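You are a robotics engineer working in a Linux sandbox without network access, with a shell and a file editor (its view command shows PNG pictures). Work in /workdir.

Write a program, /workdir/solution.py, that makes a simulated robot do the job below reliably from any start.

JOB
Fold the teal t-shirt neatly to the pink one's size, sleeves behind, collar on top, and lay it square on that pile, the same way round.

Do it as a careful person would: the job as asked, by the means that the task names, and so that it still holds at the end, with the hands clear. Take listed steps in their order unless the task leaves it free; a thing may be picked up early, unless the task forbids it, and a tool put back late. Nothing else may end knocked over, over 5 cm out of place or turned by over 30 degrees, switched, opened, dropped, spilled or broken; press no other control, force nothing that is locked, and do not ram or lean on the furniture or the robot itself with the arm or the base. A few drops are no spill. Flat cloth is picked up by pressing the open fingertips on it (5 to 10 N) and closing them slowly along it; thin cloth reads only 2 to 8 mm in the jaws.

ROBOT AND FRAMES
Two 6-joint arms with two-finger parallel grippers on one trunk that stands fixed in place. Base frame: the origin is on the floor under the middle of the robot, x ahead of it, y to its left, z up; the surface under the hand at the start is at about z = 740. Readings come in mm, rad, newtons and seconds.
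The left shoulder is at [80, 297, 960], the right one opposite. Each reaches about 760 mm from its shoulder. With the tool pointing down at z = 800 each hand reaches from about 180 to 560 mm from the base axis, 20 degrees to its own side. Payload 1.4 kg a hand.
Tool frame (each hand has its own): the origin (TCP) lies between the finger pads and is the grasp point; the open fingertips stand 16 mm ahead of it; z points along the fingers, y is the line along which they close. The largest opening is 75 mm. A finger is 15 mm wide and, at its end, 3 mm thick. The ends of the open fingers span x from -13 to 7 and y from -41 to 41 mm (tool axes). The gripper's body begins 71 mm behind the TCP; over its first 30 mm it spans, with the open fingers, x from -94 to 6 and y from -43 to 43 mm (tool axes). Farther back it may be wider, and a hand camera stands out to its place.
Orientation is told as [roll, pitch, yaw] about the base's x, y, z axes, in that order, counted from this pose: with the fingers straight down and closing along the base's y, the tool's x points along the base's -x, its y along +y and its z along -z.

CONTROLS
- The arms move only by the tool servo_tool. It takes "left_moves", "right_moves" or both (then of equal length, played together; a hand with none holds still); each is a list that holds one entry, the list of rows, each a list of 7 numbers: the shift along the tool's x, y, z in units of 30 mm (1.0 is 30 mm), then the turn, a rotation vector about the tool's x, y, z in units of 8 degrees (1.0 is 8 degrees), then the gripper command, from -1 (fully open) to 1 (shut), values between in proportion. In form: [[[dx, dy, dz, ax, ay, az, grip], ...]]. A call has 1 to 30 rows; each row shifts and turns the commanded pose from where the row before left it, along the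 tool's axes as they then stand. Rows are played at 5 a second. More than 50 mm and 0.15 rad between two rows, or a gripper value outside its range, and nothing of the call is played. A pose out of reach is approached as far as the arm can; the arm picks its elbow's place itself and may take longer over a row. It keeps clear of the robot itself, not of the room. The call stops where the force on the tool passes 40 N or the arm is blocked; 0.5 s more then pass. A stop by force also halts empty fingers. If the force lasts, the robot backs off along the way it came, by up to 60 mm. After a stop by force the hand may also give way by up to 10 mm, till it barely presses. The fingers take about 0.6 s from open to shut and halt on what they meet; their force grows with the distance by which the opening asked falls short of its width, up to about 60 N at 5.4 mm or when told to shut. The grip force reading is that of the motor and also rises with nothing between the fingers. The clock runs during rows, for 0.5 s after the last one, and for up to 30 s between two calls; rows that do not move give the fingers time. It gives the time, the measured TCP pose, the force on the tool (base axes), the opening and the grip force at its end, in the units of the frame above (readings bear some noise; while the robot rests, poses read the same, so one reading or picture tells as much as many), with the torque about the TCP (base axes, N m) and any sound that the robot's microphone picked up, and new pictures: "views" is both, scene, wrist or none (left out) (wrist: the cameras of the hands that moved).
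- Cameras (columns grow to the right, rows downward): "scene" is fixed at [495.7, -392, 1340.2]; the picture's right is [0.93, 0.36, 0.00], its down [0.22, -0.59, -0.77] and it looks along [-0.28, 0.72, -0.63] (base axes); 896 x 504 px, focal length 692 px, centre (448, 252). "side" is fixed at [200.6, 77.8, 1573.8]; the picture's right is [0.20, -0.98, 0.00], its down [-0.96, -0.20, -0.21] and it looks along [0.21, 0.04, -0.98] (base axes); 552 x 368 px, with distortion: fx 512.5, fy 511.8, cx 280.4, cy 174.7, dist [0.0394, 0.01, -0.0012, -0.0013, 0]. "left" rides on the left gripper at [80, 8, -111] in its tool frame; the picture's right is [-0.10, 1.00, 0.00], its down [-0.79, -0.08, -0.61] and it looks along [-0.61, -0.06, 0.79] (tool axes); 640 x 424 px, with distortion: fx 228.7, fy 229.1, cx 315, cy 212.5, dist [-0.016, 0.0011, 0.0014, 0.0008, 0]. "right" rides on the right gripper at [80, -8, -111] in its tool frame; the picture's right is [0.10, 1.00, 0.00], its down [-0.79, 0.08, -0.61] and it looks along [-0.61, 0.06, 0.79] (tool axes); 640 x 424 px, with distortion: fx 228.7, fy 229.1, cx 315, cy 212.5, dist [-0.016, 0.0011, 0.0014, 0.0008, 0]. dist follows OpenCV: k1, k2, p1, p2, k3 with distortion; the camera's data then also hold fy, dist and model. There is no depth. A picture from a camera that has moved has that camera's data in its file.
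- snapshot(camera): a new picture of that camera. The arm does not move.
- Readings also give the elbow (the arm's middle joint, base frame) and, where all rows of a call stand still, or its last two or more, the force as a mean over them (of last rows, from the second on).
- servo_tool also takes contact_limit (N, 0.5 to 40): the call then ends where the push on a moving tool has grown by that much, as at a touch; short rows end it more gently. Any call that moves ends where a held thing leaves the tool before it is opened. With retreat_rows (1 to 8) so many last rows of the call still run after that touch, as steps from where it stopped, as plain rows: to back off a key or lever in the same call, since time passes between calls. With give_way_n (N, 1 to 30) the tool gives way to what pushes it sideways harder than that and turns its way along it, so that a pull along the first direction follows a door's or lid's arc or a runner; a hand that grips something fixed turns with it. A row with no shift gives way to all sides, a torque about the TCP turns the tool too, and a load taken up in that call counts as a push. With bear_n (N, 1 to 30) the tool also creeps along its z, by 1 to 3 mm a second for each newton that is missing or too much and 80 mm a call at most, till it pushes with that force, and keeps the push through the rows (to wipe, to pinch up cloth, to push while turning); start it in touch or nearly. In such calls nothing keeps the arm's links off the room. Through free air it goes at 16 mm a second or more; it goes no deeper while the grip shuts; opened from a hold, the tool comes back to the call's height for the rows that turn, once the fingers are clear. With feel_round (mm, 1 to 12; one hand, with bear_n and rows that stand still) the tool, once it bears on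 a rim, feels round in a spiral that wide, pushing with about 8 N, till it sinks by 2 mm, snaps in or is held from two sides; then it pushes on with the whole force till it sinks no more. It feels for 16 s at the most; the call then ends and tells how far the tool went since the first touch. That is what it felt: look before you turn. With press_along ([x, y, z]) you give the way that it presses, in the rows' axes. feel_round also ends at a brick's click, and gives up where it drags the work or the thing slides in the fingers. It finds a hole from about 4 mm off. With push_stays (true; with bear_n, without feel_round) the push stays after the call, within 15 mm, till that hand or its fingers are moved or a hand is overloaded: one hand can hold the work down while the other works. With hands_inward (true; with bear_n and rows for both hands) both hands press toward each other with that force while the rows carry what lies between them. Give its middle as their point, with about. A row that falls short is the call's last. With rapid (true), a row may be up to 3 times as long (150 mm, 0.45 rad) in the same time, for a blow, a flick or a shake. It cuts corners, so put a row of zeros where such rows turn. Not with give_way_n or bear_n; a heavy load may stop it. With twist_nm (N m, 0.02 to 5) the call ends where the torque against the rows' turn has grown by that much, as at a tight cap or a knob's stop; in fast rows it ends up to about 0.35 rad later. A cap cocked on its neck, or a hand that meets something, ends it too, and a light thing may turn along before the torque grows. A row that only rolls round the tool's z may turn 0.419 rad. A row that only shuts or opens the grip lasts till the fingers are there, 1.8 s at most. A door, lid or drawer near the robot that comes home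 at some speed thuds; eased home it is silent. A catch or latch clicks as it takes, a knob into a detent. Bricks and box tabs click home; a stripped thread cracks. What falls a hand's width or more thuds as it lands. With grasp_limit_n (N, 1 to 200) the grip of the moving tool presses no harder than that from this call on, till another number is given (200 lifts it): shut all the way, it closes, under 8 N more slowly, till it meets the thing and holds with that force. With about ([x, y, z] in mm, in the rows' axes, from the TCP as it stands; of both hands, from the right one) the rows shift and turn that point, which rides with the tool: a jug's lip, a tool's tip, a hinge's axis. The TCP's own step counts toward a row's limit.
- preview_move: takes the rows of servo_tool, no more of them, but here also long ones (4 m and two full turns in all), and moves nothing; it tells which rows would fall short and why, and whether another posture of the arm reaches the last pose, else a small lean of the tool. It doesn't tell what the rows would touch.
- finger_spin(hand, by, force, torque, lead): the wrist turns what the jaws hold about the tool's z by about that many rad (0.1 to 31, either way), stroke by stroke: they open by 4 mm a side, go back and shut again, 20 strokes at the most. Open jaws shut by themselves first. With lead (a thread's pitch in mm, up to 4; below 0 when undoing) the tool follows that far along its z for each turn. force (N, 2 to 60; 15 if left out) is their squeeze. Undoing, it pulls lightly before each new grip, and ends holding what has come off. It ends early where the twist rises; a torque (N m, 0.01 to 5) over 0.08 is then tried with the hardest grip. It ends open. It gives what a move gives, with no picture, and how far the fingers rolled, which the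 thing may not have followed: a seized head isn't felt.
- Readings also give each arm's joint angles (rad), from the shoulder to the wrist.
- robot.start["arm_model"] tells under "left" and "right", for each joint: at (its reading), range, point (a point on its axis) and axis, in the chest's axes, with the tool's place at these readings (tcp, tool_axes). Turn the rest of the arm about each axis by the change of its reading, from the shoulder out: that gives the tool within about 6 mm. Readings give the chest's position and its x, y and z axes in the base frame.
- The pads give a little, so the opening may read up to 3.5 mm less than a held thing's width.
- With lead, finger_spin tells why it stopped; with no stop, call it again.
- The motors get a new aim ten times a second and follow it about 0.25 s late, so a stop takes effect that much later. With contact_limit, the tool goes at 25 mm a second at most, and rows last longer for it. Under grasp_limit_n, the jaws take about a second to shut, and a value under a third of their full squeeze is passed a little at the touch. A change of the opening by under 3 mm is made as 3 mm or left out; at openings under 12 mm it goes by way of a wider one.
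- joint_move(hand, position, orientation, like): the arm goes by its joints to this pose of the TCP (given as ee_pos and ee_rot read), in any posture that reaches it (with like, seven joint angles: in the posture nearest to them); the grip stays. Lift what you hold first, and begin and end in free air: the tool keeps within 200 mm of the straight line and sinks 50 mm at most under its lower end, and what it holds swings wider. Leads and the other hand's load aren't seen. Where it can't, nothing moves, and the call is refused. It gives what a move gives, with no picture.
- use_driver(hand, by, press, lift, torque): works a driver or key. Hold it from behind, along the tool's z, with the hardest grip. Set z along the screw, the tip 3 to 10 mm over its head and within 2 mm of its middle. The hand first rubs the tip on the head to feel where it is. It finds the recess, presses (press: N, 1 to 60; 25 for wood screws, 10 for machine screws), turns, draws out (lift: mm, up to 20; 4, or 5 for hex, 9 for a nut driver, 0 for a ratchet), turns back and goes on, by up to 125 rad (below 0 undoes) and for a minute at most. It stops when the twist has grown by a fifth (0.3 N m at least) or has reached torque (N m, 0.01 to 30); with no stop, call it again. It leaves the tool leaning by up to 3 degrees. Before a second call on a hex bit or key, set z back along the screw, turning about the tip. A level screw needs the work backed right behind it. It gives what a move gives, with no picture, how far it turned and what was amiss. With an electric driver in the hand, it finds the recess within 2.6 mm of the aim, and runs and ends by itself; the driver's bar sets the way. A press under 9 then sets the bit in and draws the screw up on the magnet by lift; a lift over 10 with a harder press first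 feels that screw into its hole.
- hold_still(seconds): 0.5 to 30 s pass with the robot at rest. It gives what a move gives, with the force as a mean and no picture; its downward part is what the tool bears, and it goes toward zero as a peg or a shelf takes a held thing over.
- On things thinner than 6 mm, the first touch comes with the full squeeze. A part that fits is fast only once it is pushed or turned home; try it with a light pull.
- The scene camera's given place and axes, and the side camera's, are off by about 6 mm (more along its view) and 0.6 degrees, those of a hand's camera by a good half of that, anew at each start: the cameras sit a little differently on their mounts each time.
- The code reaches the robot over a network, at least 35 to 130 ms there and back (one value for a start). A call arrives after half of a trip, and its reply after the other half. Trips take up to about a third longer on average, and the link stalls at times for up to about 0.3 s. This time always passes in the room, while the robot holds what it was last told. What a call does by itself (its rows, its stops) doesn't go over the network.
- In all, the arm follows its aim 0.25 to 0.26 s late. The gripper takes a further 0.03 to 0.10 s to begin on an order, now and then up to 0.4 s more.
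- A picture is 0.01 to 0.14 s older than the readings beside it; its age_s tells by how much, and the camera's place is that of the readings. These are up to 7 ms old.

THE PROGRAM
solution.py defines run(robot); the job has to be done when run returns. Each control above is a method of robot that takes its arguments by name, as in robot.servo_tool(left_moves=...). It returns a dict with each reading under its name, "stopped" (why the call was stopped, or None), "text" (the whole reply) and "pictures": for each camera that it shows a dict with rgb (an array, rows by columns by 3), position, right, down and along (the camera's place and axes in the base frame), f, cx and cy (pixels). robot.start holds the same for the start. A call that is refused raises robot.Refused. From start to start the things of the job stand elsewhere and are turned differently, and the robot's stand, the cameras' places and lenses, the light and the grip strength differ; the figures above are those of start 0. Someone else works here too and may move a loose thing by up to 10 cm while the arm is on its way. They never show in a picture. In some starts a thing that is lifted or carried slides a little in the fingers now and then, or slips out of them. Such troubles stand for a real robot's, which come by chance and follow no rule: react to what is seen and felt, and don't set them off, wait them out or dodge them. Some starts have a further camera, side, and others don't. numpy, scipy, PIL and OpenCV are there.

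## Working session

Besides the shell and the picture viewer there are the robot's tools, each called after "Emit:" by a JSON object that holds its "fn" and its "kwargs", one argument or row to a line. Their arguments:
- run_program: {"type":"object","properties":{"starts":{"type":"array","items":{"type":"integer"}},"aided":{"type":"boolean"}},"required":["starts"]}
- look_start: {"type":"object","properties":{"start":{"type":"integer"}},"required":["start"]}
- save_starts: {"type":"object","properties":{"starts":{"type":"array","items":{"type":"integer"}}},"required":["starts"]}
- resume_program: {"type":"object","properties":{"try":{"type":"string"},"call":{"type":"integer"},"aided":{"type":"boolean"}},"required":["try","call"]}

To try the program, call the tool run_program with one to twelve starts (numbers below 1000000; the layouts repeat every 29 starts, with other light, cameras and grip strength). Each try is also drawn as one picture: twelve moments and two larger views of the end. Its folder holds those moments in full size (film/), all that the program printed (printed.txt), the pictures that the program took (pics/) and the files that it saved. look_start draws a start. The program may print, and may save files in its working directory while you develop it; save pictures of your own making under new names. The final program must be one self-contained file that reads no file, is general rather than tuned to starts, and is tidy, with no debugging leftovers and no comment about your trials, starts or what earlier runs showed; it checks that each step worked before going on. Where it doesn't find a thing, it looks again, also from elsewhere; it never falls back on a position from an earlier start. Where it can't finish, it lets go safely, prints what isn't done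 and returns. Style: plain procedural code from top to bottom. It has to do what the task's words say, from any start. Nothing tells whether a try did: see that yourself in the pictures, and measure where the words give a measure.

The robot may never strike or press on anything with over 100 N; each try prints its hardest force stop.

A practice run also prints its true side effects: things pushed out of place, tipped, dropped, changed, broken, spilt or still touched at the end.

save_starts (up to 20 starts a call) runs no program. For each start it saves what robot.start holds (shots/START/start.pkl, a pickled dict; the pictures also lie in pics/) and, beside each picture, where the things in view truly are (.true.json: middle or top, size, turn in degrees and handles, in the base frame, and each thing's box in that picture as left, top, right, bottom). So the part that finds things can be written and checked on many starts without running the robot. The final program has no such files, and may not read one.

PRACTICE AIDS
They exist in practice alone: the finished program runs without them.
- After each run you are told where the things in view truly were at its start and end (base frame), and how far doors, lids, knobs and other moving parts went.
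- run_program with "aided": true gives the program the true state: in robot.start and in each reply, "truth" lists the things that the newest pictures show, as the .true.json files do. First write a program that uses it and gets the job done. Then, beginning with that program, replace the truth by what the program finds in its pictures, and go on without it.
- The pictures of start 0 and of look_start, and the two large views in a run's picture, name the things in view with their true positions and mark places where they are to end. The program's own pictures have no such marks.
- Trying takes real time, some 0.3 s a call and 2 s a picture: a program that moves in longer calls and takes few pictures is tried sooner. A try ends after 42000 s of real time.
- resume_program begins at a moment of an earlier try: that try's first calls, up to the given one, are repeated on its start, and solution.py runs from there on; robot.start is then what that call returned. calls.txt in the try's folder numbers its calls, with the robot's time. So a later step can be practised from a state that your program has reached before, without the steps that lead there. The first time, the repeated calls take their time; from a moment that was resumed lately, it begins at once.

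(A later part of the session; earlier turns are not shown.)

```bash
cd /workdir; cat src/a_head* src/e_job*
```

```text
"""Folds the teal t-shirt and lays it on the pile of folded shirts.

Both hands lift the shirt by its middle and lay it down again with its lower half behind. They then lift
it by its left fold line, so that the left side and sleeve drop behind, and lay it on the pile to and fro,
which puts the right side and sleeve behind too. Every grasp is aimed by the camera of the hand that does it.

Lengths are in mm and angles in degrees. A frame on the table is (x, y, heading); on a shirt, u runs toward
the collar and v to the left. A hand's aim is (x, y, z, yaw, tilt, roll) of its fingertips.
"""
import cv2
import numpy as np
from scipy.optimize import least_squares
from scipy.spatial import cKDTree
from scipy.spatial.transform import Rotation as Rot, Slerp

LEFT, RIGHT = HANDS = ('left', 'right')
SIDE = {LEFT: 1.0, RIGHT: -1.0}
MOUNT = {hand: np.array([60, 300 * SIDE[hand], 960]) for hand in HANDS}
LINKS = np.array([20, 264, 252.3, 74])   # from the mount to the shoulder, the elbow, the wrist's first and its second joint
UP = np.array([0, 0, 1.0])
DOWN = np.diag([-1.0, 1.0, -1.0])       # tool axes with the fingers straight down
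TIP = 16.0                              # fingertips ahead of the TCP
WRIST = np.array([-44, 0, -166 - TIP])  # from the fingertips, in the tool's axes
CAMERA = np.array([80, 0, -111 - TIP])  # likewise
TABLE = 740.0
CLOTH = TABLE + 2                       # top of the flat shirt
PILE_RIM = TABLE + 31                   # middle of the top shirt's rounded edge
PILE_TOP = TABLE + 41
PACKET = PILE_TOP + 15                  # rim of the folded shirt on the pile
TABLE_TOP = np.array([50, 950, -700, 600])   # the range of x and y in which things are looked for
TEAL = np.array([-0.57, -0.02])         # the shirt's tints in white light

HALF_SHIRT = [(0, 182), (292, 183), (293, 189), (281, 218), (286, 226), (377, 281), (386, 277), (447, 177),
              (466, 133), (485, 80), (500, 57), (491, 42), (487, 28), (484, 0)]
SHIRT = np.array(HALF_SHIRT + [(u, -v) for u, v in HALF_SHIRT[-2::-1]], float)

LENGTH = 484                            # from the hem to the back of the collar
CHEST = np.array([272, 400, -80, 80])   # the range of u and v that holds the print

OVERVIEW = {LEFT: np.array([305.0, 150, 1000, -12, 0, 0]), RIGHT: np.array([280.0, -100, 1000, 8, -5, 0])}
ASIDE = {LEFT: np.array([260.0, 335, 1000, 0, 0, 0]), RIGHT: np.array([260.0, -420, 1000, 0, 0, 0])}
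SURVEY = {LEFT: [(367, 110, 946, 59, -13, -1), (333, -10, 968, 36, 37, 70), (280, 170, 940, 29, -7, 64),
                 (400, 285, 1040, -27, 56, -62), (458, 285, 936, -91, -5, 1)],
          RIGHT: [(337, -134, 923, -12, -15, -8), (310, 130, 989, -18, 44, -68), (263, -27, 943, 36, 35, 67), (287, -44, 910, 79, -10, 3)]}
ERROR_SIZES = np.array([2, 1, 1.5, 2.5, 1.5, 2.5, 15, 10, 4, 4, 3, 6])
VIEW_NOISE = np.array([0.5, 0.5, 0.5, 2.3, 2.3, 2.3])
PINCH = 42                              # opening from which the cloth is pinched up
MIDDLE = 257
WIDE = 155
EDGE = 3
SHOULDER = 36
OUTSET = 8
STRETCH = 4
AHEAD = -2
NARROWER = 6
TAUT = 3
SWING = 96
CHORD = 258
AZ = -30
DU = 0
FURROW = 0.16
SPEED = 110


# ---------------------------------------------------------------- looking for things

def look(rig, camera):
    """A new picture; that of a hand's camera with the known errors of the arm's readings taken out."""
    view = read_picture(rig['robot'].snapshot(camera=camera)['pictures'][camera], rig['cast'][camera])
    if camera not in HANDS:
        return view
    tip, axes = read_pose(rig, camera)
    view.update(pivot=tip, free=~gripper_mask(view, tip, axes, rig['now'][camera + '_grip_width']))
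    shift, turn = misreading(rig, camera, tip, axes)
    return displaced(dict(view, position=view['position'] + axes @ rig['errors'][camera][9:]), turn, shift)


def overview(rig, hands, step=(0, 0)):
    rig['opening'].update({h: 22 for h in hands})
    glide(rig, [{h: OVERVIEW[h] + aim_at(step, 0, 0) for h in hands}])


def find_shirt(rig, doubt=1.0):
    """The frame of the shirt while it lies flat, as all the cameras that see it agree on it."""
    for step in ((0, 0), (70, 60), (20, -90)):
        overview(rig, HANDS, step)
        fits = [search_shirt(look(rig, h), doubt) for h in HANDS]
        frames = [frame for frame, _, met in fits if met > 0.7]
        if frames:
            return np.mean(frames, axis=0)
    raise Trouble('I do not see the teal t-shirt lying flat')


def learn_errors(rig, hand, shirt):
    """The hand looks at the flat shirt from several sides. Its known shape tells by how much the arm's readings are off."""
    rig['errors'][hand] = np.zeros(len(ERROR_SIZES))
    spread, good = np.diag(ERROR_SIZES ** 2), 0
    for aim in [OVERVIEW[hand], *SURVEY[hand]]:
        glide(rig, [{hand: aim}])
        view = look(rig, hand)
        frame, lean = shirt, np.zeros(3)
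        for _ in range(2):
            frame, more, met = match(leaned(view, lean), flat_rim(view), OUTLINE, frame, 30)
            lean += more
        if met > 0.75:
            rig['chests'].append(chest_of(leaned(view, lean), frame, CLOTH))
            turn = Rot.from_rotvec([0, 0, shirt[2] - frame[2]], degrees=True) * Rot.from_rotvec([*lean[:2], 0], degrees=True)
            twist = np.r_[turn.as_rotvec(degrees=True), place(shirt, within(frame, view['pivot'])) - view['pivot'][:2], lean[2]]
            effect = effects(hand, *read_pose(rig, hand))
            gain = spread @ effect.T @ np.linalg.inv(effect @ spread @ effect.T + np.diag(VIEW_NOISE ** 2))
            rig['errors'][hand] += gain @ twist
            spread, good = spread - gain @ effect @ spread, good + 1
    glide(rig, [{hand: OVERVIEW[hand]}, {hand: ASIDE[hand]}])
    return good >= 3


def calibrate(rig):
    """Finds the flat shirt, and by it the errors of both arms' readings."""
    for _ in range(3):
        before = look(rig, 'scene')
        shirt = find_shirt(rig, 10)
        frame, _, met = match(before, flat_rim(before), OUTLINE, shirt, 2)
        if met > 0.35 and abs(frame[2] - shirt[2]) < 10 and np.linalg.norm(frame[:2] - shirt[:2]) < 50:
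            shirt = np.r_[(place(frame, (200, 0)) + place(shirt, (200, 0))) / 2 - 200 * heading(frame[2]), frame[2]]
        glide(rig, [{RIGHT: ASIDE[RIGHT]}])
        if all([learn_errors(rig, h, shirt) for h in HANDS]) and not stirred(before, look(rig, 'scene')):
            return shirt
    raise Trouble('I could not get my bearings from the teal t-shirt')


def spot_pile(rig):
    """Roughly the middle of the pink shirt."""
    for step in ((0, 0), (110, -110), (0, -280)):
        overview(rig, [RIGHT], step)
        patch = pink_patch(look(rig, RIGHT))
        if len(patch) > 4000:
            return patch.mean(0)
    raise Trouble('I do not see the pink t-shirt')


def find_pile(rig, middle):
    """The pink shirt's frame, size and outline; it is looked for first about the given middle."""
    for _ in range(4):
        glide(rig, [{RIGHT: aim_at((max(0.7 * middle[0] + 47, 250), middle[1] + 215), 1005, -4, -4)}])
        view = look(rig, RIGHT)
        patch = pink_patch(view)
        if len(patch) < 4000:
            middle = spot_pile(rig)
            continue
        frame, length, widths = measure(patch, 0)
        model = model_of(view, pile_rim(view), frame, PILE_RIM)
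        model = model[(abs(model[:, :2]) < np.array([length, widths.max()]) / 2 + 12).all(1)]
        if len(np.unique(np.arctan2(model[:, 1], model[:, 0]) // 0.1)) > 53 and np.linalg.norm(frame[:2] - middle) < 20:
            return dict(frame=frame, length=length, width=widths.max(), model=model)
        middle = frame[:2]
    raise Trouble('I do not see the whole of the pink t-shirt')


def follow_pile(rig, pile):
    """The pile's frame as it is now: the left hand's camera sees a part of it past the hanging shirt."""
    view = look(rig, LEFT)
    view['free'] &= ~view['teal']
    rim = pile_rim(view)
    fits = [match(view, rim, pile['model'], moved(pile['frame'], u, v)) for u in (0, -70, 70) for v in (0, -70, 70)]
    frame, _, met = max(fits, key=lambda fit: fit[2])
    return frame if met > 0.6 and np.linalg.norm(frame[:2] - pile['frame'][:2]) > 25 else pile['frame']


def find_halved(rig, crease):
    """The frames of the halved shirt's crease and collar; it is looked for about the given crease."""
    for step in ((-20, -20), (-20, -90), (40, 40)):
        glide(rig, [{LEFT: OVERVIEW[LEFT] + aim_at(step, 0, 0), RIGHT: aim_at((330, -220), 980, 20)}])
        view = look(rig, LEFT)
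        shirt, alike = search_print(rig, view, moved(crease, -MIDDLE, 0), CLOTH + 6)
        edge, _, met = match(view, flat_rim(view), CREASE, moved(shirt, MIDDLE + 5, 0), 0.3)
        edge = moved(edge, 0, within(edge, place(shirt, (MIDDLE + 5, 0)))[1])
        reach = within(edge, largest_patch(from_above(view, view['teal'], CLOTH + 6, 2)))[:, 0]
        if alike > 0.7 and met > 0.4 and -35 < reach.min() and reach.max() < MIDDLE + 45:
            return edge, moved(shirt, LENGTH, 0)
    raise Trouble('the shirt does not lie neatly halved')


# ---------------------------------------------------------------- the job

def pinch(rig, grips, least=1.2):
    """Pinches the cloth up at grips, (x, y, yaw, tilt) for each hand; tells whether it was there and is held."""
    hands = list(grips)
    before = look(rig, 'scene')

    def over(height):
        return {h: aim_at((x, y), TABLE + height, yaw, tilt) for h, (x, y, yaw, tilt) in grips.items()}

    rig['opening'].update({h: PINCH for h in hands})
    glide(rig, [over(90), over(40)])
    if not stirred(before, look(rig, 'scene')):
        glide(rig, [over(17)], 100)
        for hand in hands:
            bear(rig, hand, [PINCH] * 8, 0.4)
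        for hand in hands:
            bear(rig, hand, [*range(PINCH - 4, 7, -4), 0, 0, 0], 0.9)
        set_fingers(rig, hands, 0)
        shift(rig, hands, [(0, 0, 50)], watch=False)
        if all(holds(rig, h) and rig['now'][h + '_grip_width'] > least for h in hands):
            rig['picked'].update(over(22))
            return True
        glide(rig, [over(22)], 100, watch=False)
        set_fingers(rig, hands, 22)
    shift(rig, hands, [(0, 0, 90)])
    return False


def take_middle(rig, shirt):
    """Both hands pinch the flat shirt half way up, near its sides."""
    def grip(hand, frame):
        spot, yaw = place(frame, (MIDDLE, SIDE[hand] * WIDE)), frame[2] + {LEFT: -80, RIGHT: 70}[hand]
        return (*spot, yaw, least_tilt(rig, hand, spot, yaw))

    for _ in range(4):
        glide(rig, [{h: aim_at(grip(h, shirt)[:2], TABLE + 130, *grip(h, shirt)[2:]) for h in HANDS}])
        views = {h: look(rig, h) for h in HANDS}
        fits = {h: match(view, flat_rim(view), OUTLINE, shirt) for h, view in views.items()}
        if min(met for _, _, met in fits.values()) > 0.5 and pinch(rig, {h: grip(h, fits[h][0]) for h in HANDS}):
            return
        shirt = find_shirt(rig)
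    raise Trouble('I could not pick up the shirt')


def halve(rig, crease):
    """Hangs the shirt from its middle and lays it down toward the robot, so that its lower half ends up behind."""
    def key(frame, u, height):
        return {h: aim_at(place(frame, (u, SIDE[h] * (WIDE + TAUT))), TABLE + height, frame[2] + {LEFT: -80, RIGHT: 70}[h], 5) for h in HANDS}

    middle = np.mean([fingertips(rig, h)[:2] for h in HANDS], axis=0)
    above = np.r_[place(crease, (MIDDLE + 12, 0)), crease[2]]
    start = np.r_[middle, crease[2]]
    glide(rig, [key(start + 0.15 * (above - start), 0, 170), key(start + 0.5 * (above - start), 0, 275), key(above, 0, 285)], 140)
    glide(rig, [key(crease, u, height) for u, height in ((MIDDLE + 5, 242), (170, 165), (98, 97), (20, 40), (0, 15))], 120, watch=False)
    let_go(rig, HANDS, -15 * heading(crease[2]))


def take_side(rig, crease, fold):
    """Both hands pinch the halved shirt on its left fold line, the left one at the crease and the right one at the shoulder.

    Returns where they hold it, as u from the middle of its length.
    """
    for _ in range(4):
        crease, neck = find_halved(rig, crease)
        spot = place(crease, (EDGE, fold + OUTSET))
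        if pinch(rig, {LEFT: (*spot, crease[2] - 8, 4)}):
            break
    else:
        raise Trouble('I could not pick up the halved shirt')
    length = within(crease, neck)[0]
    rig['picked'][LEFT] = aim_at(spot, TABLE + 35, crease[2] - 8, 12, 55)
    glide(rig, [rig['picked']], 125)
    neck, yaw = moved(neck, -5, 20, -4), crease[2] + 25
    spot = place(neck, (-SHOULDER, fold))
    tilt = least_tilt(rig, RIGHT, spot, yaw)
    glide(rig, [{RIGHT: aim_at(spot - (0, 120), TABLE + 170, yaw, tilt)}])
    for short in SHOULDER + 10 * np.arange(4):
        glide(rig, [{RIGHT: aim_at(spot - (0, 45), TABLE + 110, yaw, tilt)}])
        view = look(rig, RIGHT)
        found, _, met = match(view, flat_rim(view), COLLAR, neck, 0.3)
        if met > 0.5 and np.linalg.norm(found[:2] - neck[:2]) < 30:
            neck = found
        spot = place(np.r_[neck[:2], crease[2]], (-short, fold))
        if pinch(rig, {RIGHT: (*spot, yaw, tilt)}, 3.5):
            return {LEFT: EDGE - length / 2, RIGHT: length / 2 - short + STRETCH}
    raise Trouble('I could not pick up the shoulder')


def across(rig, aim):
    """The left hand's aim, tilted till it is within reach with the camera clear of the right shoulder; or None."""
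    for tilt in sorted(range(-30, 11, 2), key=lambda tilt: abs(tilt - aim[4])):
        tilted = aim_at(aim[:2], aim[2], aim[3], tilt, aim[5])
        tip, axes = as_read(rig, LEFT, tilted)
        if room(LEFT, tip, axes[None])[0] > 0.035 and np.linalg.norm((tip + axes @ CAMERA - MOUNT[RIGHT])[:2]) > 118:
            return tilted


def lay_keys(rig, frame, held, fold):
    """The hands' aims for laying the hanging shirt on the pile: down on its left, trailing it to the right, and back in an arc."""
    def key(v, height, turns, u=0):
        return {h: aim_at(place(frame, (held[h] + AHEAD + u, v)), PILE_TOP + height, frame[2] + turns[h][0], *turns[h][1:]) for h in HANDS}

    high = {LEFT: (0, AZ, 82), RIGHT: (25, 52, -15)}
    far = {LEFT: (0, AZ, 90), RIGHT: (18, 56, -4)}
    over = {LEFT: (-8, 0, 80), RIGHT: (25, 38, -18)}
    back = {LEFT: (-8, 0, 62), RIGHT: (25, 22, -20)}
    low = {LEFT: (-8, -9, 38), RIGHT: (25, 12, -10)}
    for swing in range(SWING, 20, -2):
        slant = np.sqrt(CHORD ** 2 - (swing - 20) ** 2)
        keys = [key(135, 400, high, DU), key(135, 370, high, DU), key(97, 313, high, DU), key(60, slant + 15, high, 0.3 * DU), key(10, slant, high),
                key(-swing, slant, far), key(-swing, 208, far), key(-0.36 * swing, 180, over), key(20, 125, back)]
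        keys = [{**aims, LEFT: across(rig, aims[LEFT])} for aims in keys]
        if all(aims[LEFT] is not None for aims in keys):
            return keys + [key(62, 72, back), key(fold - 28, 35, low), key(fold - 14, 18, low)]
    raise Trouble('the pile is out of reach')


def lay_on_pile(rig, held, pile, fold):
    """Hangs the halved shirt from its left fold line and lays it on the pile to and fro, so that both sides end up behind."""
    start, end = dict(rig['aim']), lay_keys(rig, pile['frame'], held, fold)[0]

    def between(way, turned, z):
        return {h: np.r_[start[h][:2] + way * (end[h] - start[h])[:2], z, start[h][3:] + turned * (end[h] - start[h])[3:]] for h in HANDS}

    glide(rig, [between(0.05, 0.3, TABLE + 170), between(0.2, 0.8, TABLE + 350), between(0.45, 0.8, PILE_TOP + 400)], 125)
    pile['frame'] = follow_pile(rig, pile)
    keys = lay_keys(rig, pile['frame'], held, fold)
    glide(rig, keys[:1], 125)
    glide(rig, keys[1:7], SPEED, watch=False)
    glide(rig, keys[7:], SPEED, watch=False)
    let_go(rig, HANDS, 22 * heading(pile['frame'][2] + 90))


def over_pile(rig, frame, way, yaw):
    """The right hand's aims for a way over the pile, each point of which is (u, v, height)."""
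    return [{RIGHT: aim_at(place(frame, (u, v)), PILE_TOP + height, frame[2] + yaw)} for u, v, height in way]


def look_down(rig, frame, v):
    glide(rig, over_pile(rig, frame, [(0, v, 260)], 88))
    return look(rig, RIGHT)


def pat(rig, frame, spots, yaw):
    glide(rig, over_pile(rig, frame, [(*spots[0], 100)], yaw))
    glide(rig, over_pile(rig, frame, [(*spot, height) for spot in spots for height in (62, 2, 3, 62)], yaw), 130)


def smooth(rig, frame):
    """Pats both side folds flat."""
    draw_back(rig)
    rig['opening'][RIGHT] = 56
    pat(rig, frame, [(-70, -85), (25, -85), (45, 80), (-55, 80)], 75)


def faults(rig, pile):
    """Looks at the folded shirt from above, and lists what is wrong with it."""
    frame, top = pile['frame'], 0
    rig['opening'][RIGHT] = 22
    for v in (45, -25):
        view = look_down(rig, frame, v)
        top = np.maximum(top, from_above(view, view['teal'], PACKET, 2))
    patch = within(frame, largest_patch(top))
    shirt, alike = search_print(rig, view, moved(frame, -pile['length'] / 2 - MIDDLE, 0), PACKET)
    if len(patch) < 4000 or alike < 0.6:
        return ['the shirt does not lie on the pile with its front up']
    half = np.array([pile['length'], pile['width']]) / 2
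    sides = [sign * patch[:, [axis, 1 - axis]] for sign in (1, -1) for axis in (0, 1)]
    farthest = np.array([side[:, 0].max() for side in sides])
    edges = np.array([side[abs(side[:, 1]) < 60, 0].max(initial=0) for side in sides])
    beyond, collar = edges - np.tile(half, 2), within(frame, place(shirt, (LENGTH - 40, 0)))[1]
    print('Its far, left, near and right edges lie %d, %d, %d and %d mm beyond those of the pink shirt; its collar is %d mm off the middle.' % (*beyond, collar))
    checks = {'it is not of the pink shirt\'s size': abs(beyond[:2] + beyond[2:]).max() > 25, 'it is not square on the pile': abs(beyond).max() > 25,
              'a corner sticks out': (farthest - edges).max() > 15, 'the collar is not in the middle': abs(collar) > 25,
              'it has a pleat': furrow(view, frame) > FURROW}
    return [fault for fault, found in checks.items() if found]


def do_job(rig):
    shirt = calibrate(rig)
    pile = find_pile(rig, spot_pile(rig))
    fold = (pile['width'] - NARROWER) / 2
    beside = max(place(pile['frame'], (u, pile['width'] / 2))[1] for u in (-120, 120)) + 185
    crease = np.array([298, np.clip(beside, -10, 30), 0])
    halved = False
    for _ in range(4):
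        try:
            if not halved:
                take_middle(rig, shirt)
                halve(rig, crease)
                halved = True
            lay_on_pile(rig, take_side(rig, crease, fold), pile, fold)
            smooth(rig, pile['frame'])
            return faults(rig, pile)
        except Slip as slip:
            print('Starting this step again:', slip)
            put_back(rig)
            draw_back(rig)
    raise Trouble('the shirt kept slipping out of the fingers')


def run(robot):
    rig = dict(robot=robot, now=robot.start, opening={h: 75 for h in HANDS}, aim={h: np.zeros(6) for h in HANDS},
               errors={h: np.zeros(len(ERROR_SIZES)) for h in HANDS}, chests=[], picked={},
               cast={camera: colour_cast(picture) for camera, picture in robot.start['pictures'].items()})
    try:
        wrong = do_job(rig)
    except Trouble as trouble:
        wrong = [str(trouble)]
    try:
        if rig['picked']:
            put_back(rig)
        draw_back(rig)
    except Trouble as trouble:
        set_fingers(rig, HANDS, 75)
        wrong.append(str(trouble))
    print('Not done: ' + '; '.join(wrong) + '.' if wrong else 'Done: the teal t-shirt lies folded on the pile.')
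```

View /tmp/a.png

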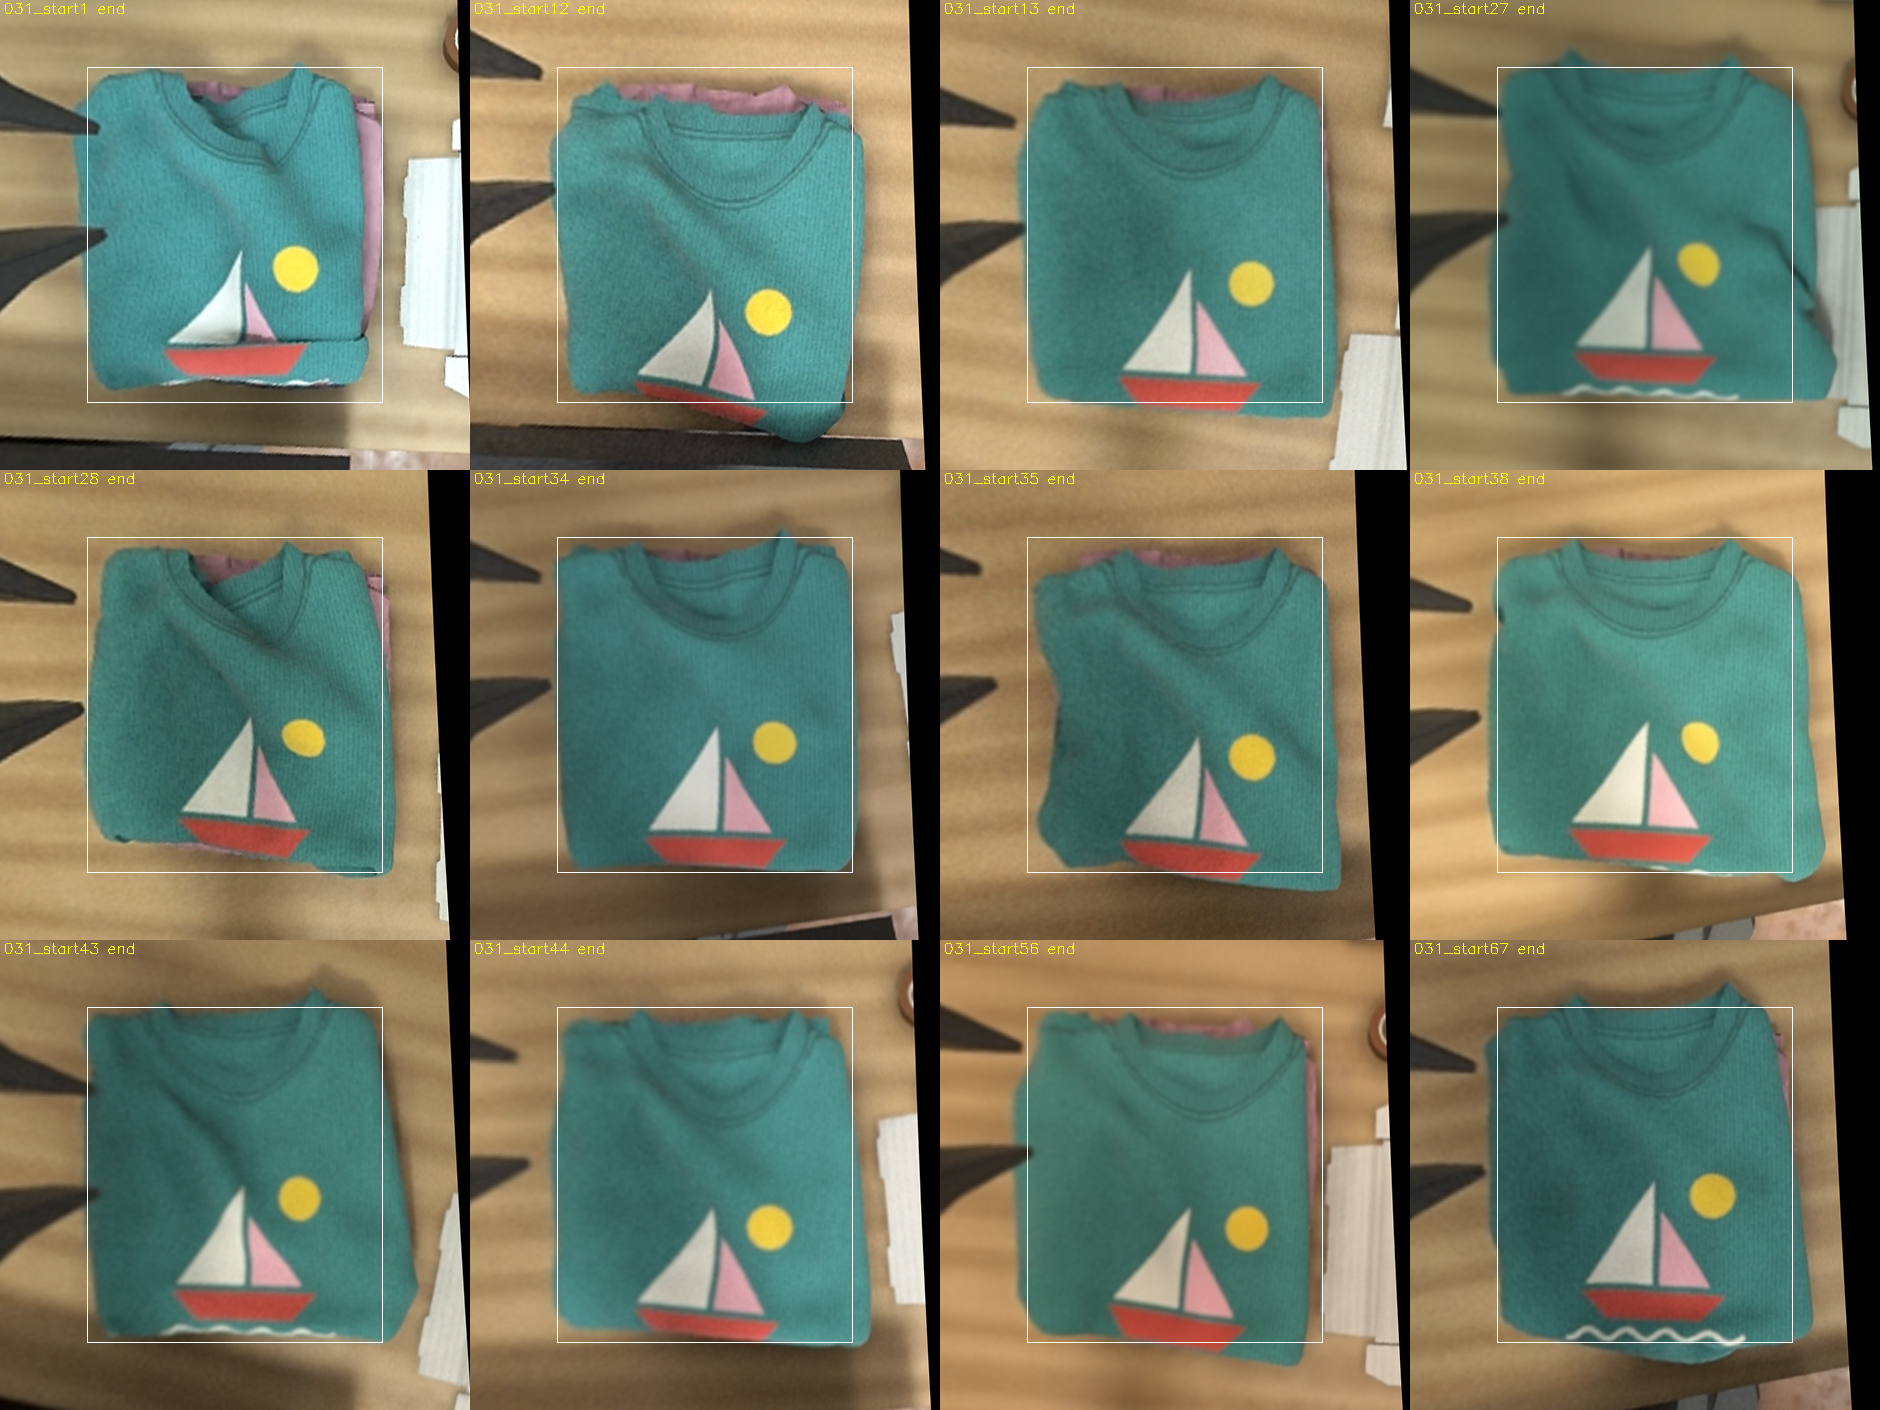

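```bash
cd /workdir; cat src/b_kin* src/c_move*
```

```text
# ---------------------------------------------------------------- arm geometry

def heading(degrees):
    return np.array([np.cos(np.radians(degrees)), np.sin(np.radians(degrees))])


def aim_at(spot, z, yaw, tilt=0, roll=0):
    return np.array([*spot, z, yaw, tilt, roll], float)


def tool_axes(yaw, tilt, roll):
    """Tool turned by yaw about the vertical, its fingers pointing ahead by tilt and to the right by roll."""
    return Rot.from_euler('ZXY', [yaw, -roll, -tilt], degrees=True).as_matrix() @ DOWN


def outward(hand, point):
    """The level direction from the hand's shoulder to the point."""
    way = np.r_[point[:2] - MOUNT[hand][:2], 0]
    return way / np.linalg.norm(way)


def arm_angles(hand, tip, axes):
    """For each of these tool axes with the fingertips at tip: the arm's angles from the shoulder out, and its stretch."""
    x, z = axes[:, :, 0], axes[:, :, 2]
    wrist = tip + axes @ WRIST - MOUNT[hand]
    turn = np.arctan2(wrist[:, 1], wrist[:, 0])
    out = np.c_[np.cos(turn), np.sin(turn), 0 * turn]
    sideways = np.arcsin(np.clip(np.cross(out, z)[:, 2], -1, 1))
    pitch = np.arctan2((z * out).sum(1), z[:, 2]) % (2 * np.pi)
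    ahead = (wrist * out).sum(1) - LINKS[0] - LINKS[3] * np.sin(pitch)
    up = wrist[:, 2] - LINKS[3] * np.cos(pitch)
    stretch = (ahead ** 2 + up ** 2 - LINKS[1] ** 2 - LINKS[2] ** 2) / (2 * LINKS[1] * LINKS[2])
    bend = np.arccos(np.clip(stretch, -1, 1))
    shoulder = np.arctan2(ahead, up) - np.arctan2(LINKS[2] * np.sin(bend), LINKS[1] + LINKS[2] * np.cos(bend))
    front = np.cos(pitch)[:, None] * out - np.sin(pitch)[:, None] * UP
    roll = np.arctan2((np.cross(front, x) * z).sum(1), (front * x).sum(1))
    return np.array([turn, shoulder, bend, pitch - shoulder - bend, sideways, roll, stretch])


def effects(hand, tip, axes):
    """How each error of an arm turns (rows 0 to 2) and shifts (rows 3 to 5) its hand's camera about the fingertips.

    The errors are those of its six joints, of the place of the whole arm, and of the camera's place on the gripper.
    """
    turn, *bends = arm_angles(hand, tip, axes[None])[:4, 0]
    out, across = np.array([[np.cos(turn), np.sin(turn), 0], [-np.sin(turn), np.cos(turn), 0]])
    links = [np.sin(slope) * out + np.cos(slope) * UP for slope in (np.pi / 2, *np.cumsum(bends))]
    points = MOUNT[hand] + np.cumsum([0 * UP, *(LINKS[:, None] * links), 0 * UP], axis=0)
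    pins = np.array([UP, across, across, across, np.cross(across, links[3]), axes[:, 2]])
    return np.block([[pins.T, np.zeros((3, 6))], [np.radians(np.cross(pins, tip - points)).T, np.eye(3), axes]])


def misreading(rig, hand, tip, axes):
    """The shift and the turn that take a pose of the fingertips as it is read to the true one."""
    twist = effects(hand, tip, axes)[:, :9] @ rig['errors'][hand][:9]
    return twist[3:], Rot.from_rotvec(twist[:3], degrees=True).as_matrix()


def room(hand, tip, axes):
    """How far (about in rad) each of these tool axes, with the fingertips at tip, is from the arm's limits."""
    _, _, bend, nod, sideways, roll, stretch = arm_angles(hand, tip, axes)
    joints = [3 * (0.97 - stretch), 2.76 - bend, 1.5 - abs(nod - 0.24), 1.45 - abs(sideways), 2.0 - abs(roll)]
    bulk = np.array([[80, 0, -127], [-75, 20, -101], [-75, -20, -101], [-10, 25, -101], [-10, -25, -101]])
    points = tip + np.einsum('nij,kj->nki', axes, bulk)
    stand = np.maximum(points[..., 0] - 182, points[..., 2] - 865) - [8, 31, 31, 23, 23]
    return np.min(joints + [stand.min(1) / 100], axis=0)


def posture(hand, tip, wanted, before):
    """Tool axes within reach that are nearest to those wanted: leaned along the arm and turned as little as may be."""
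    if room(hand, tip, wanted[None])[0] > 0.03:
        return wanted
    lean, sway, turn = (a.ravel() for a in np.meshgrid(np.arange(-20, 96, 3.0), np.arange(-24, 25, 6.0), np.arange(-48, 49, 8.0)))
    x, y, _ = outward(hand, tip)
    axes = (Rot.from_rotvec(np.outer(lean, [y, -x, 0]) + np.outer(sway, [x, y, 0]), degrees=True)
            * Rot.from_rotvec(np.outer(turn, [0, 0, 1]), degrees=True)).as_matrix() @ wanted
    jump = np.degrees(np.arccos(np.clip((np.einsum('nij,ij->n', axes, before) - 1) / 2, -1, 1)))
    cost = lean ** 2 + 2 * sway ** 2 + 2 * turn ** 2 + jump ** 2 + 1e6 * np.maximum(0.03 - room(hand, tip, axes), 0)
    return axes[cost.argmin()]


def as_read(rig, hand, aim):
    """The fingertips' place and the tool's axes as they will be read when the hand is truly at aim."""
    tip, axes = np.array(aim[:3], float), tool_axes(*aim[3:])
    shift, turn = misreading(rig, hand, tip, axes)
    return tip - shift, turn.T @ axes


def least_tilt(rig, hand, spot, yaw):
    """The smallest tilt with which the hand reaches this spot of the table at ease."""
    for tilt in range(46):
        tip, axes = as_read(rig, hand, aim_at(spot, TABLE, yaw, tilt))
        if room(hand, tip, axes[None])[0] > 0.06:
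            break
    return tilt


def read_pose(rig, hand):
    """Where the fingertips are read to be, and the tool's axes."""
    axes = Rot.from_euler('xyz', rig['now'][hand + '_ee_rot']).as_matrix() @ DOWN
    return np.array(rig['now'][hand + '_ee_pos']) + TIP * axes[:, 2], axes


def fingertips(rig, hand):
    tip, axes = read_pose(rig, hand)
    return tip + misreading(rig, hand, tip, axes)[0]


def grip_value(opening):
    return float(np.clip(1 - opening / 37.5, -1, 1))


def plan(rig, keys, speed):
    """Poses, row by row, through keys, each of which maps the hands that move to their aims; and each key's row."""
    hands = list(keys[0])
    tips = {h: [read_pose(rig, h)[0]] for h in hands}
    axes = {h: [read_pose(rig, h)[1]] for h in hands}
    last = {h: np.r_[fingertips(rig, h), rig['aim'][h][3:]] for h in hands}
    marks = []
    for key in keys:
        change = {h: np.array(key[h], float) - last[h] for h in hands}
        steps = int(max(np.abs(change[h] * [1, 1, 1, 2, 2, 2]).max() for h in hands) / 35) + 1
        for h in hands:
            for share in np.arange(1, steps + 1) / steps:
                tip, wanted = as_read(rig, h, last[h] + share * change[h])
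                tips[h].append(tip)
                axes[h].append(posture(h, tip, wanted, axes[h][-1]))
            last[h] = np.array(key[h], float)
        marks.append(len(tips[hands[0]]) - 1)
    turns = {h: Rot.from_matrix(axes[h]) for h in hands}
    effort = np.max([np.linalg.norm(np.diff(tips[h], axis=0), axis=1) / (speed / 5) for h in hands]
                    + [(turns[h][:-1].inv() * turns[h][1:]).magnitude() / 0.13 for h in hands], axis=0)
    clock = np.r_[0, np.cumsum(effort + 1e-6)]
    pace = np.r_[0, 0.5, np.ones(int(clock[-1])), 0.5]
    times = np.minimum(np.cumsum(pace) / pace.sum(), 1) * clock[-1]
    path = {h: (np.array([np.interp(times, clock, c) for c in np.transpose(tips[h])]).T,
                Slerp(clock, turns[h])(times).as_matrix()) for h in hands}
    return path, np.searchsorted(times, clock[marks] - 1e-6)


def rows_along(tips, axes, opening):
    shifts = np.einsum('nij,ni->nj', axes[:-1], np.diff(tips - TIP * axes[:, :, 2], axis=0)) / 30
    turns = Rot.from_matrix(axes[:-1].transpose(0, 2, 1) @ axes[1:]).as_rotvec(degrees=True) / 8
    return np.c_[shifts, turns, np.full(len(shifts), grip_value(opening))].tolist()


# ---------------------------------------------------------------- moving

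class Trouble(Exception):
    """A step of the job did not work."""


class Slip(Trouble):
    """The shirt has slipped out of a hand."""


def play(rig, rows, **options):
    try:
        rig['now'] = rig['robot'].servo_tool(**{hand + '_moves': [rows[hand]] for hand in rows}, **options)
    except rig['robot'].Refused as refusal:
        rig['now'] = dict(rig['robot'].hold_still(seconds=0.5), stopped='refused: %s' % refusal)


def holds(rig, hand):
    return rig['opening'][hand] == 0 and 1.2 < rig['now'][hand + '_grip_width'] < 12


def glide(rig, keys, speed=220, watch=True):
    """Moves the hands through keys, and makes sure that those which hold the shirt keep it."""
    holding = [hand for hand in HANDS if holds(rig, hand) and (watch or hand not in keys[0])]
    for _ in range(3):
        path, marks = plan(rig, keys, speed)
        for first in range(0, marks[-1], 30):
            part = slice(first, first + 31)
            play(rig, {h: rows_along(tips[part], axes[part], rig['opening'][h]) for h, (tips, axes) in path.items()})
            lost = [hand for hand in holding if not holds(rig, hand)]
            if rig['now']['stopped'] or lost:
                break
        row = first + np.argmin(sum(np.linalg.norm(path[h][0][part] - read_pose(rig, h)[0], axis=1) for h in path))
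        reached = min(np.searchsorted(marks, row), len(keys) - 1)
        rig['aim'].update({h: np.array(keys[reached if rig['now']['stopped'] or lost else -1][h], float) for h in path})
        if lost:
            raise Slip('the shirt slipped out of the %s hand' % lost[0])
        if not rig['now']['stopped']:
            return
        if not any(word in rig['now']['stopped'] for word in ('left the tool', 'refused')):
            break
        keys = keys[reached:]
    raise Trouble('an arm was stopped: ' + rig['now']['stopped'])


def shift(rig, hands, steps, watch=True):
    """Moves the hands by steps, each counted from where they are now."""
    tips = {h: fingertips(rig, h) for h in hands}
    glide(rig, [{h: (*(tips[h] + step), *rig['aim'][h][3:]) for h in hands} for step in steps], 125, watch)


def skid(rig, hand):
    """The way, in the tool's axes, by which the soft arm lets the fingertips skid under the pinching force."""
    tip, axes = read_pose(rig, hand)
    out = outward(hand, tip)
    return (5 + 36 * (axes[:, 2] @ out)) * out @ axes


def bear(rig, hand, openings, against_skid):
    """Presses the fingertips straight down while the fingers go through the openings."""
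    step = -against_skid * skid(rig, hand) / 30 / len(openings)
    rows = [[*(step + [0.01 * (-1) ** i, 0, 0]).tolist(), 0, 0, 0, grip_value(opening)] for i, opening in enumerate(openings)]
    play(rig, {hand: rows}, bear_n=6, press_along=(-read_pose(rig, hand)[1][2]).tolist())


def set_fingers(rig, hands, opening):
    rig['opening'].update({h: opening for h in hands})
    play(rig, {h: [[0, 0, 0, 0, 0, 0, grip_value(opening)]] * 2 for h in hands})


def let_go(rig, hands, away=(0, 0)):
    """Opens the fingers just enough and draws them off the cloth, a little toward away and then up."""
    set_fingers(rig, hands, 22)
    rig['picked'] = {}
    shift(rig, hands, [(*away, 12), (*away, 70)])


def put_back(rig):
    """Lays what the hands still hold down where it was picked up, and lets go."""
    picked = rig['picked']
    if any(holds(rig, h) for h in picked):
        tips = {h: fingertips(rig, h) for h in picked}
        halfway = {h: aim_at((tips[h] + picked[h][:3])[:2] / 2, tips[h][2], *rig['aim'][h][3:]) for h in picked}
        glide(rig, [halfway, picked], 100, watch=False)
    let_go(rig, HANDS)


def draw_back(rig):
    """Takes both hands up and away; first the one that reaches farther across."""
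    for hand in sorted(HANDS, key=lambda h: SIDE[h] * fingertips(rig, h)[1]):
        glide(rig, [{hand: OVERVIEW[hand]}])
```

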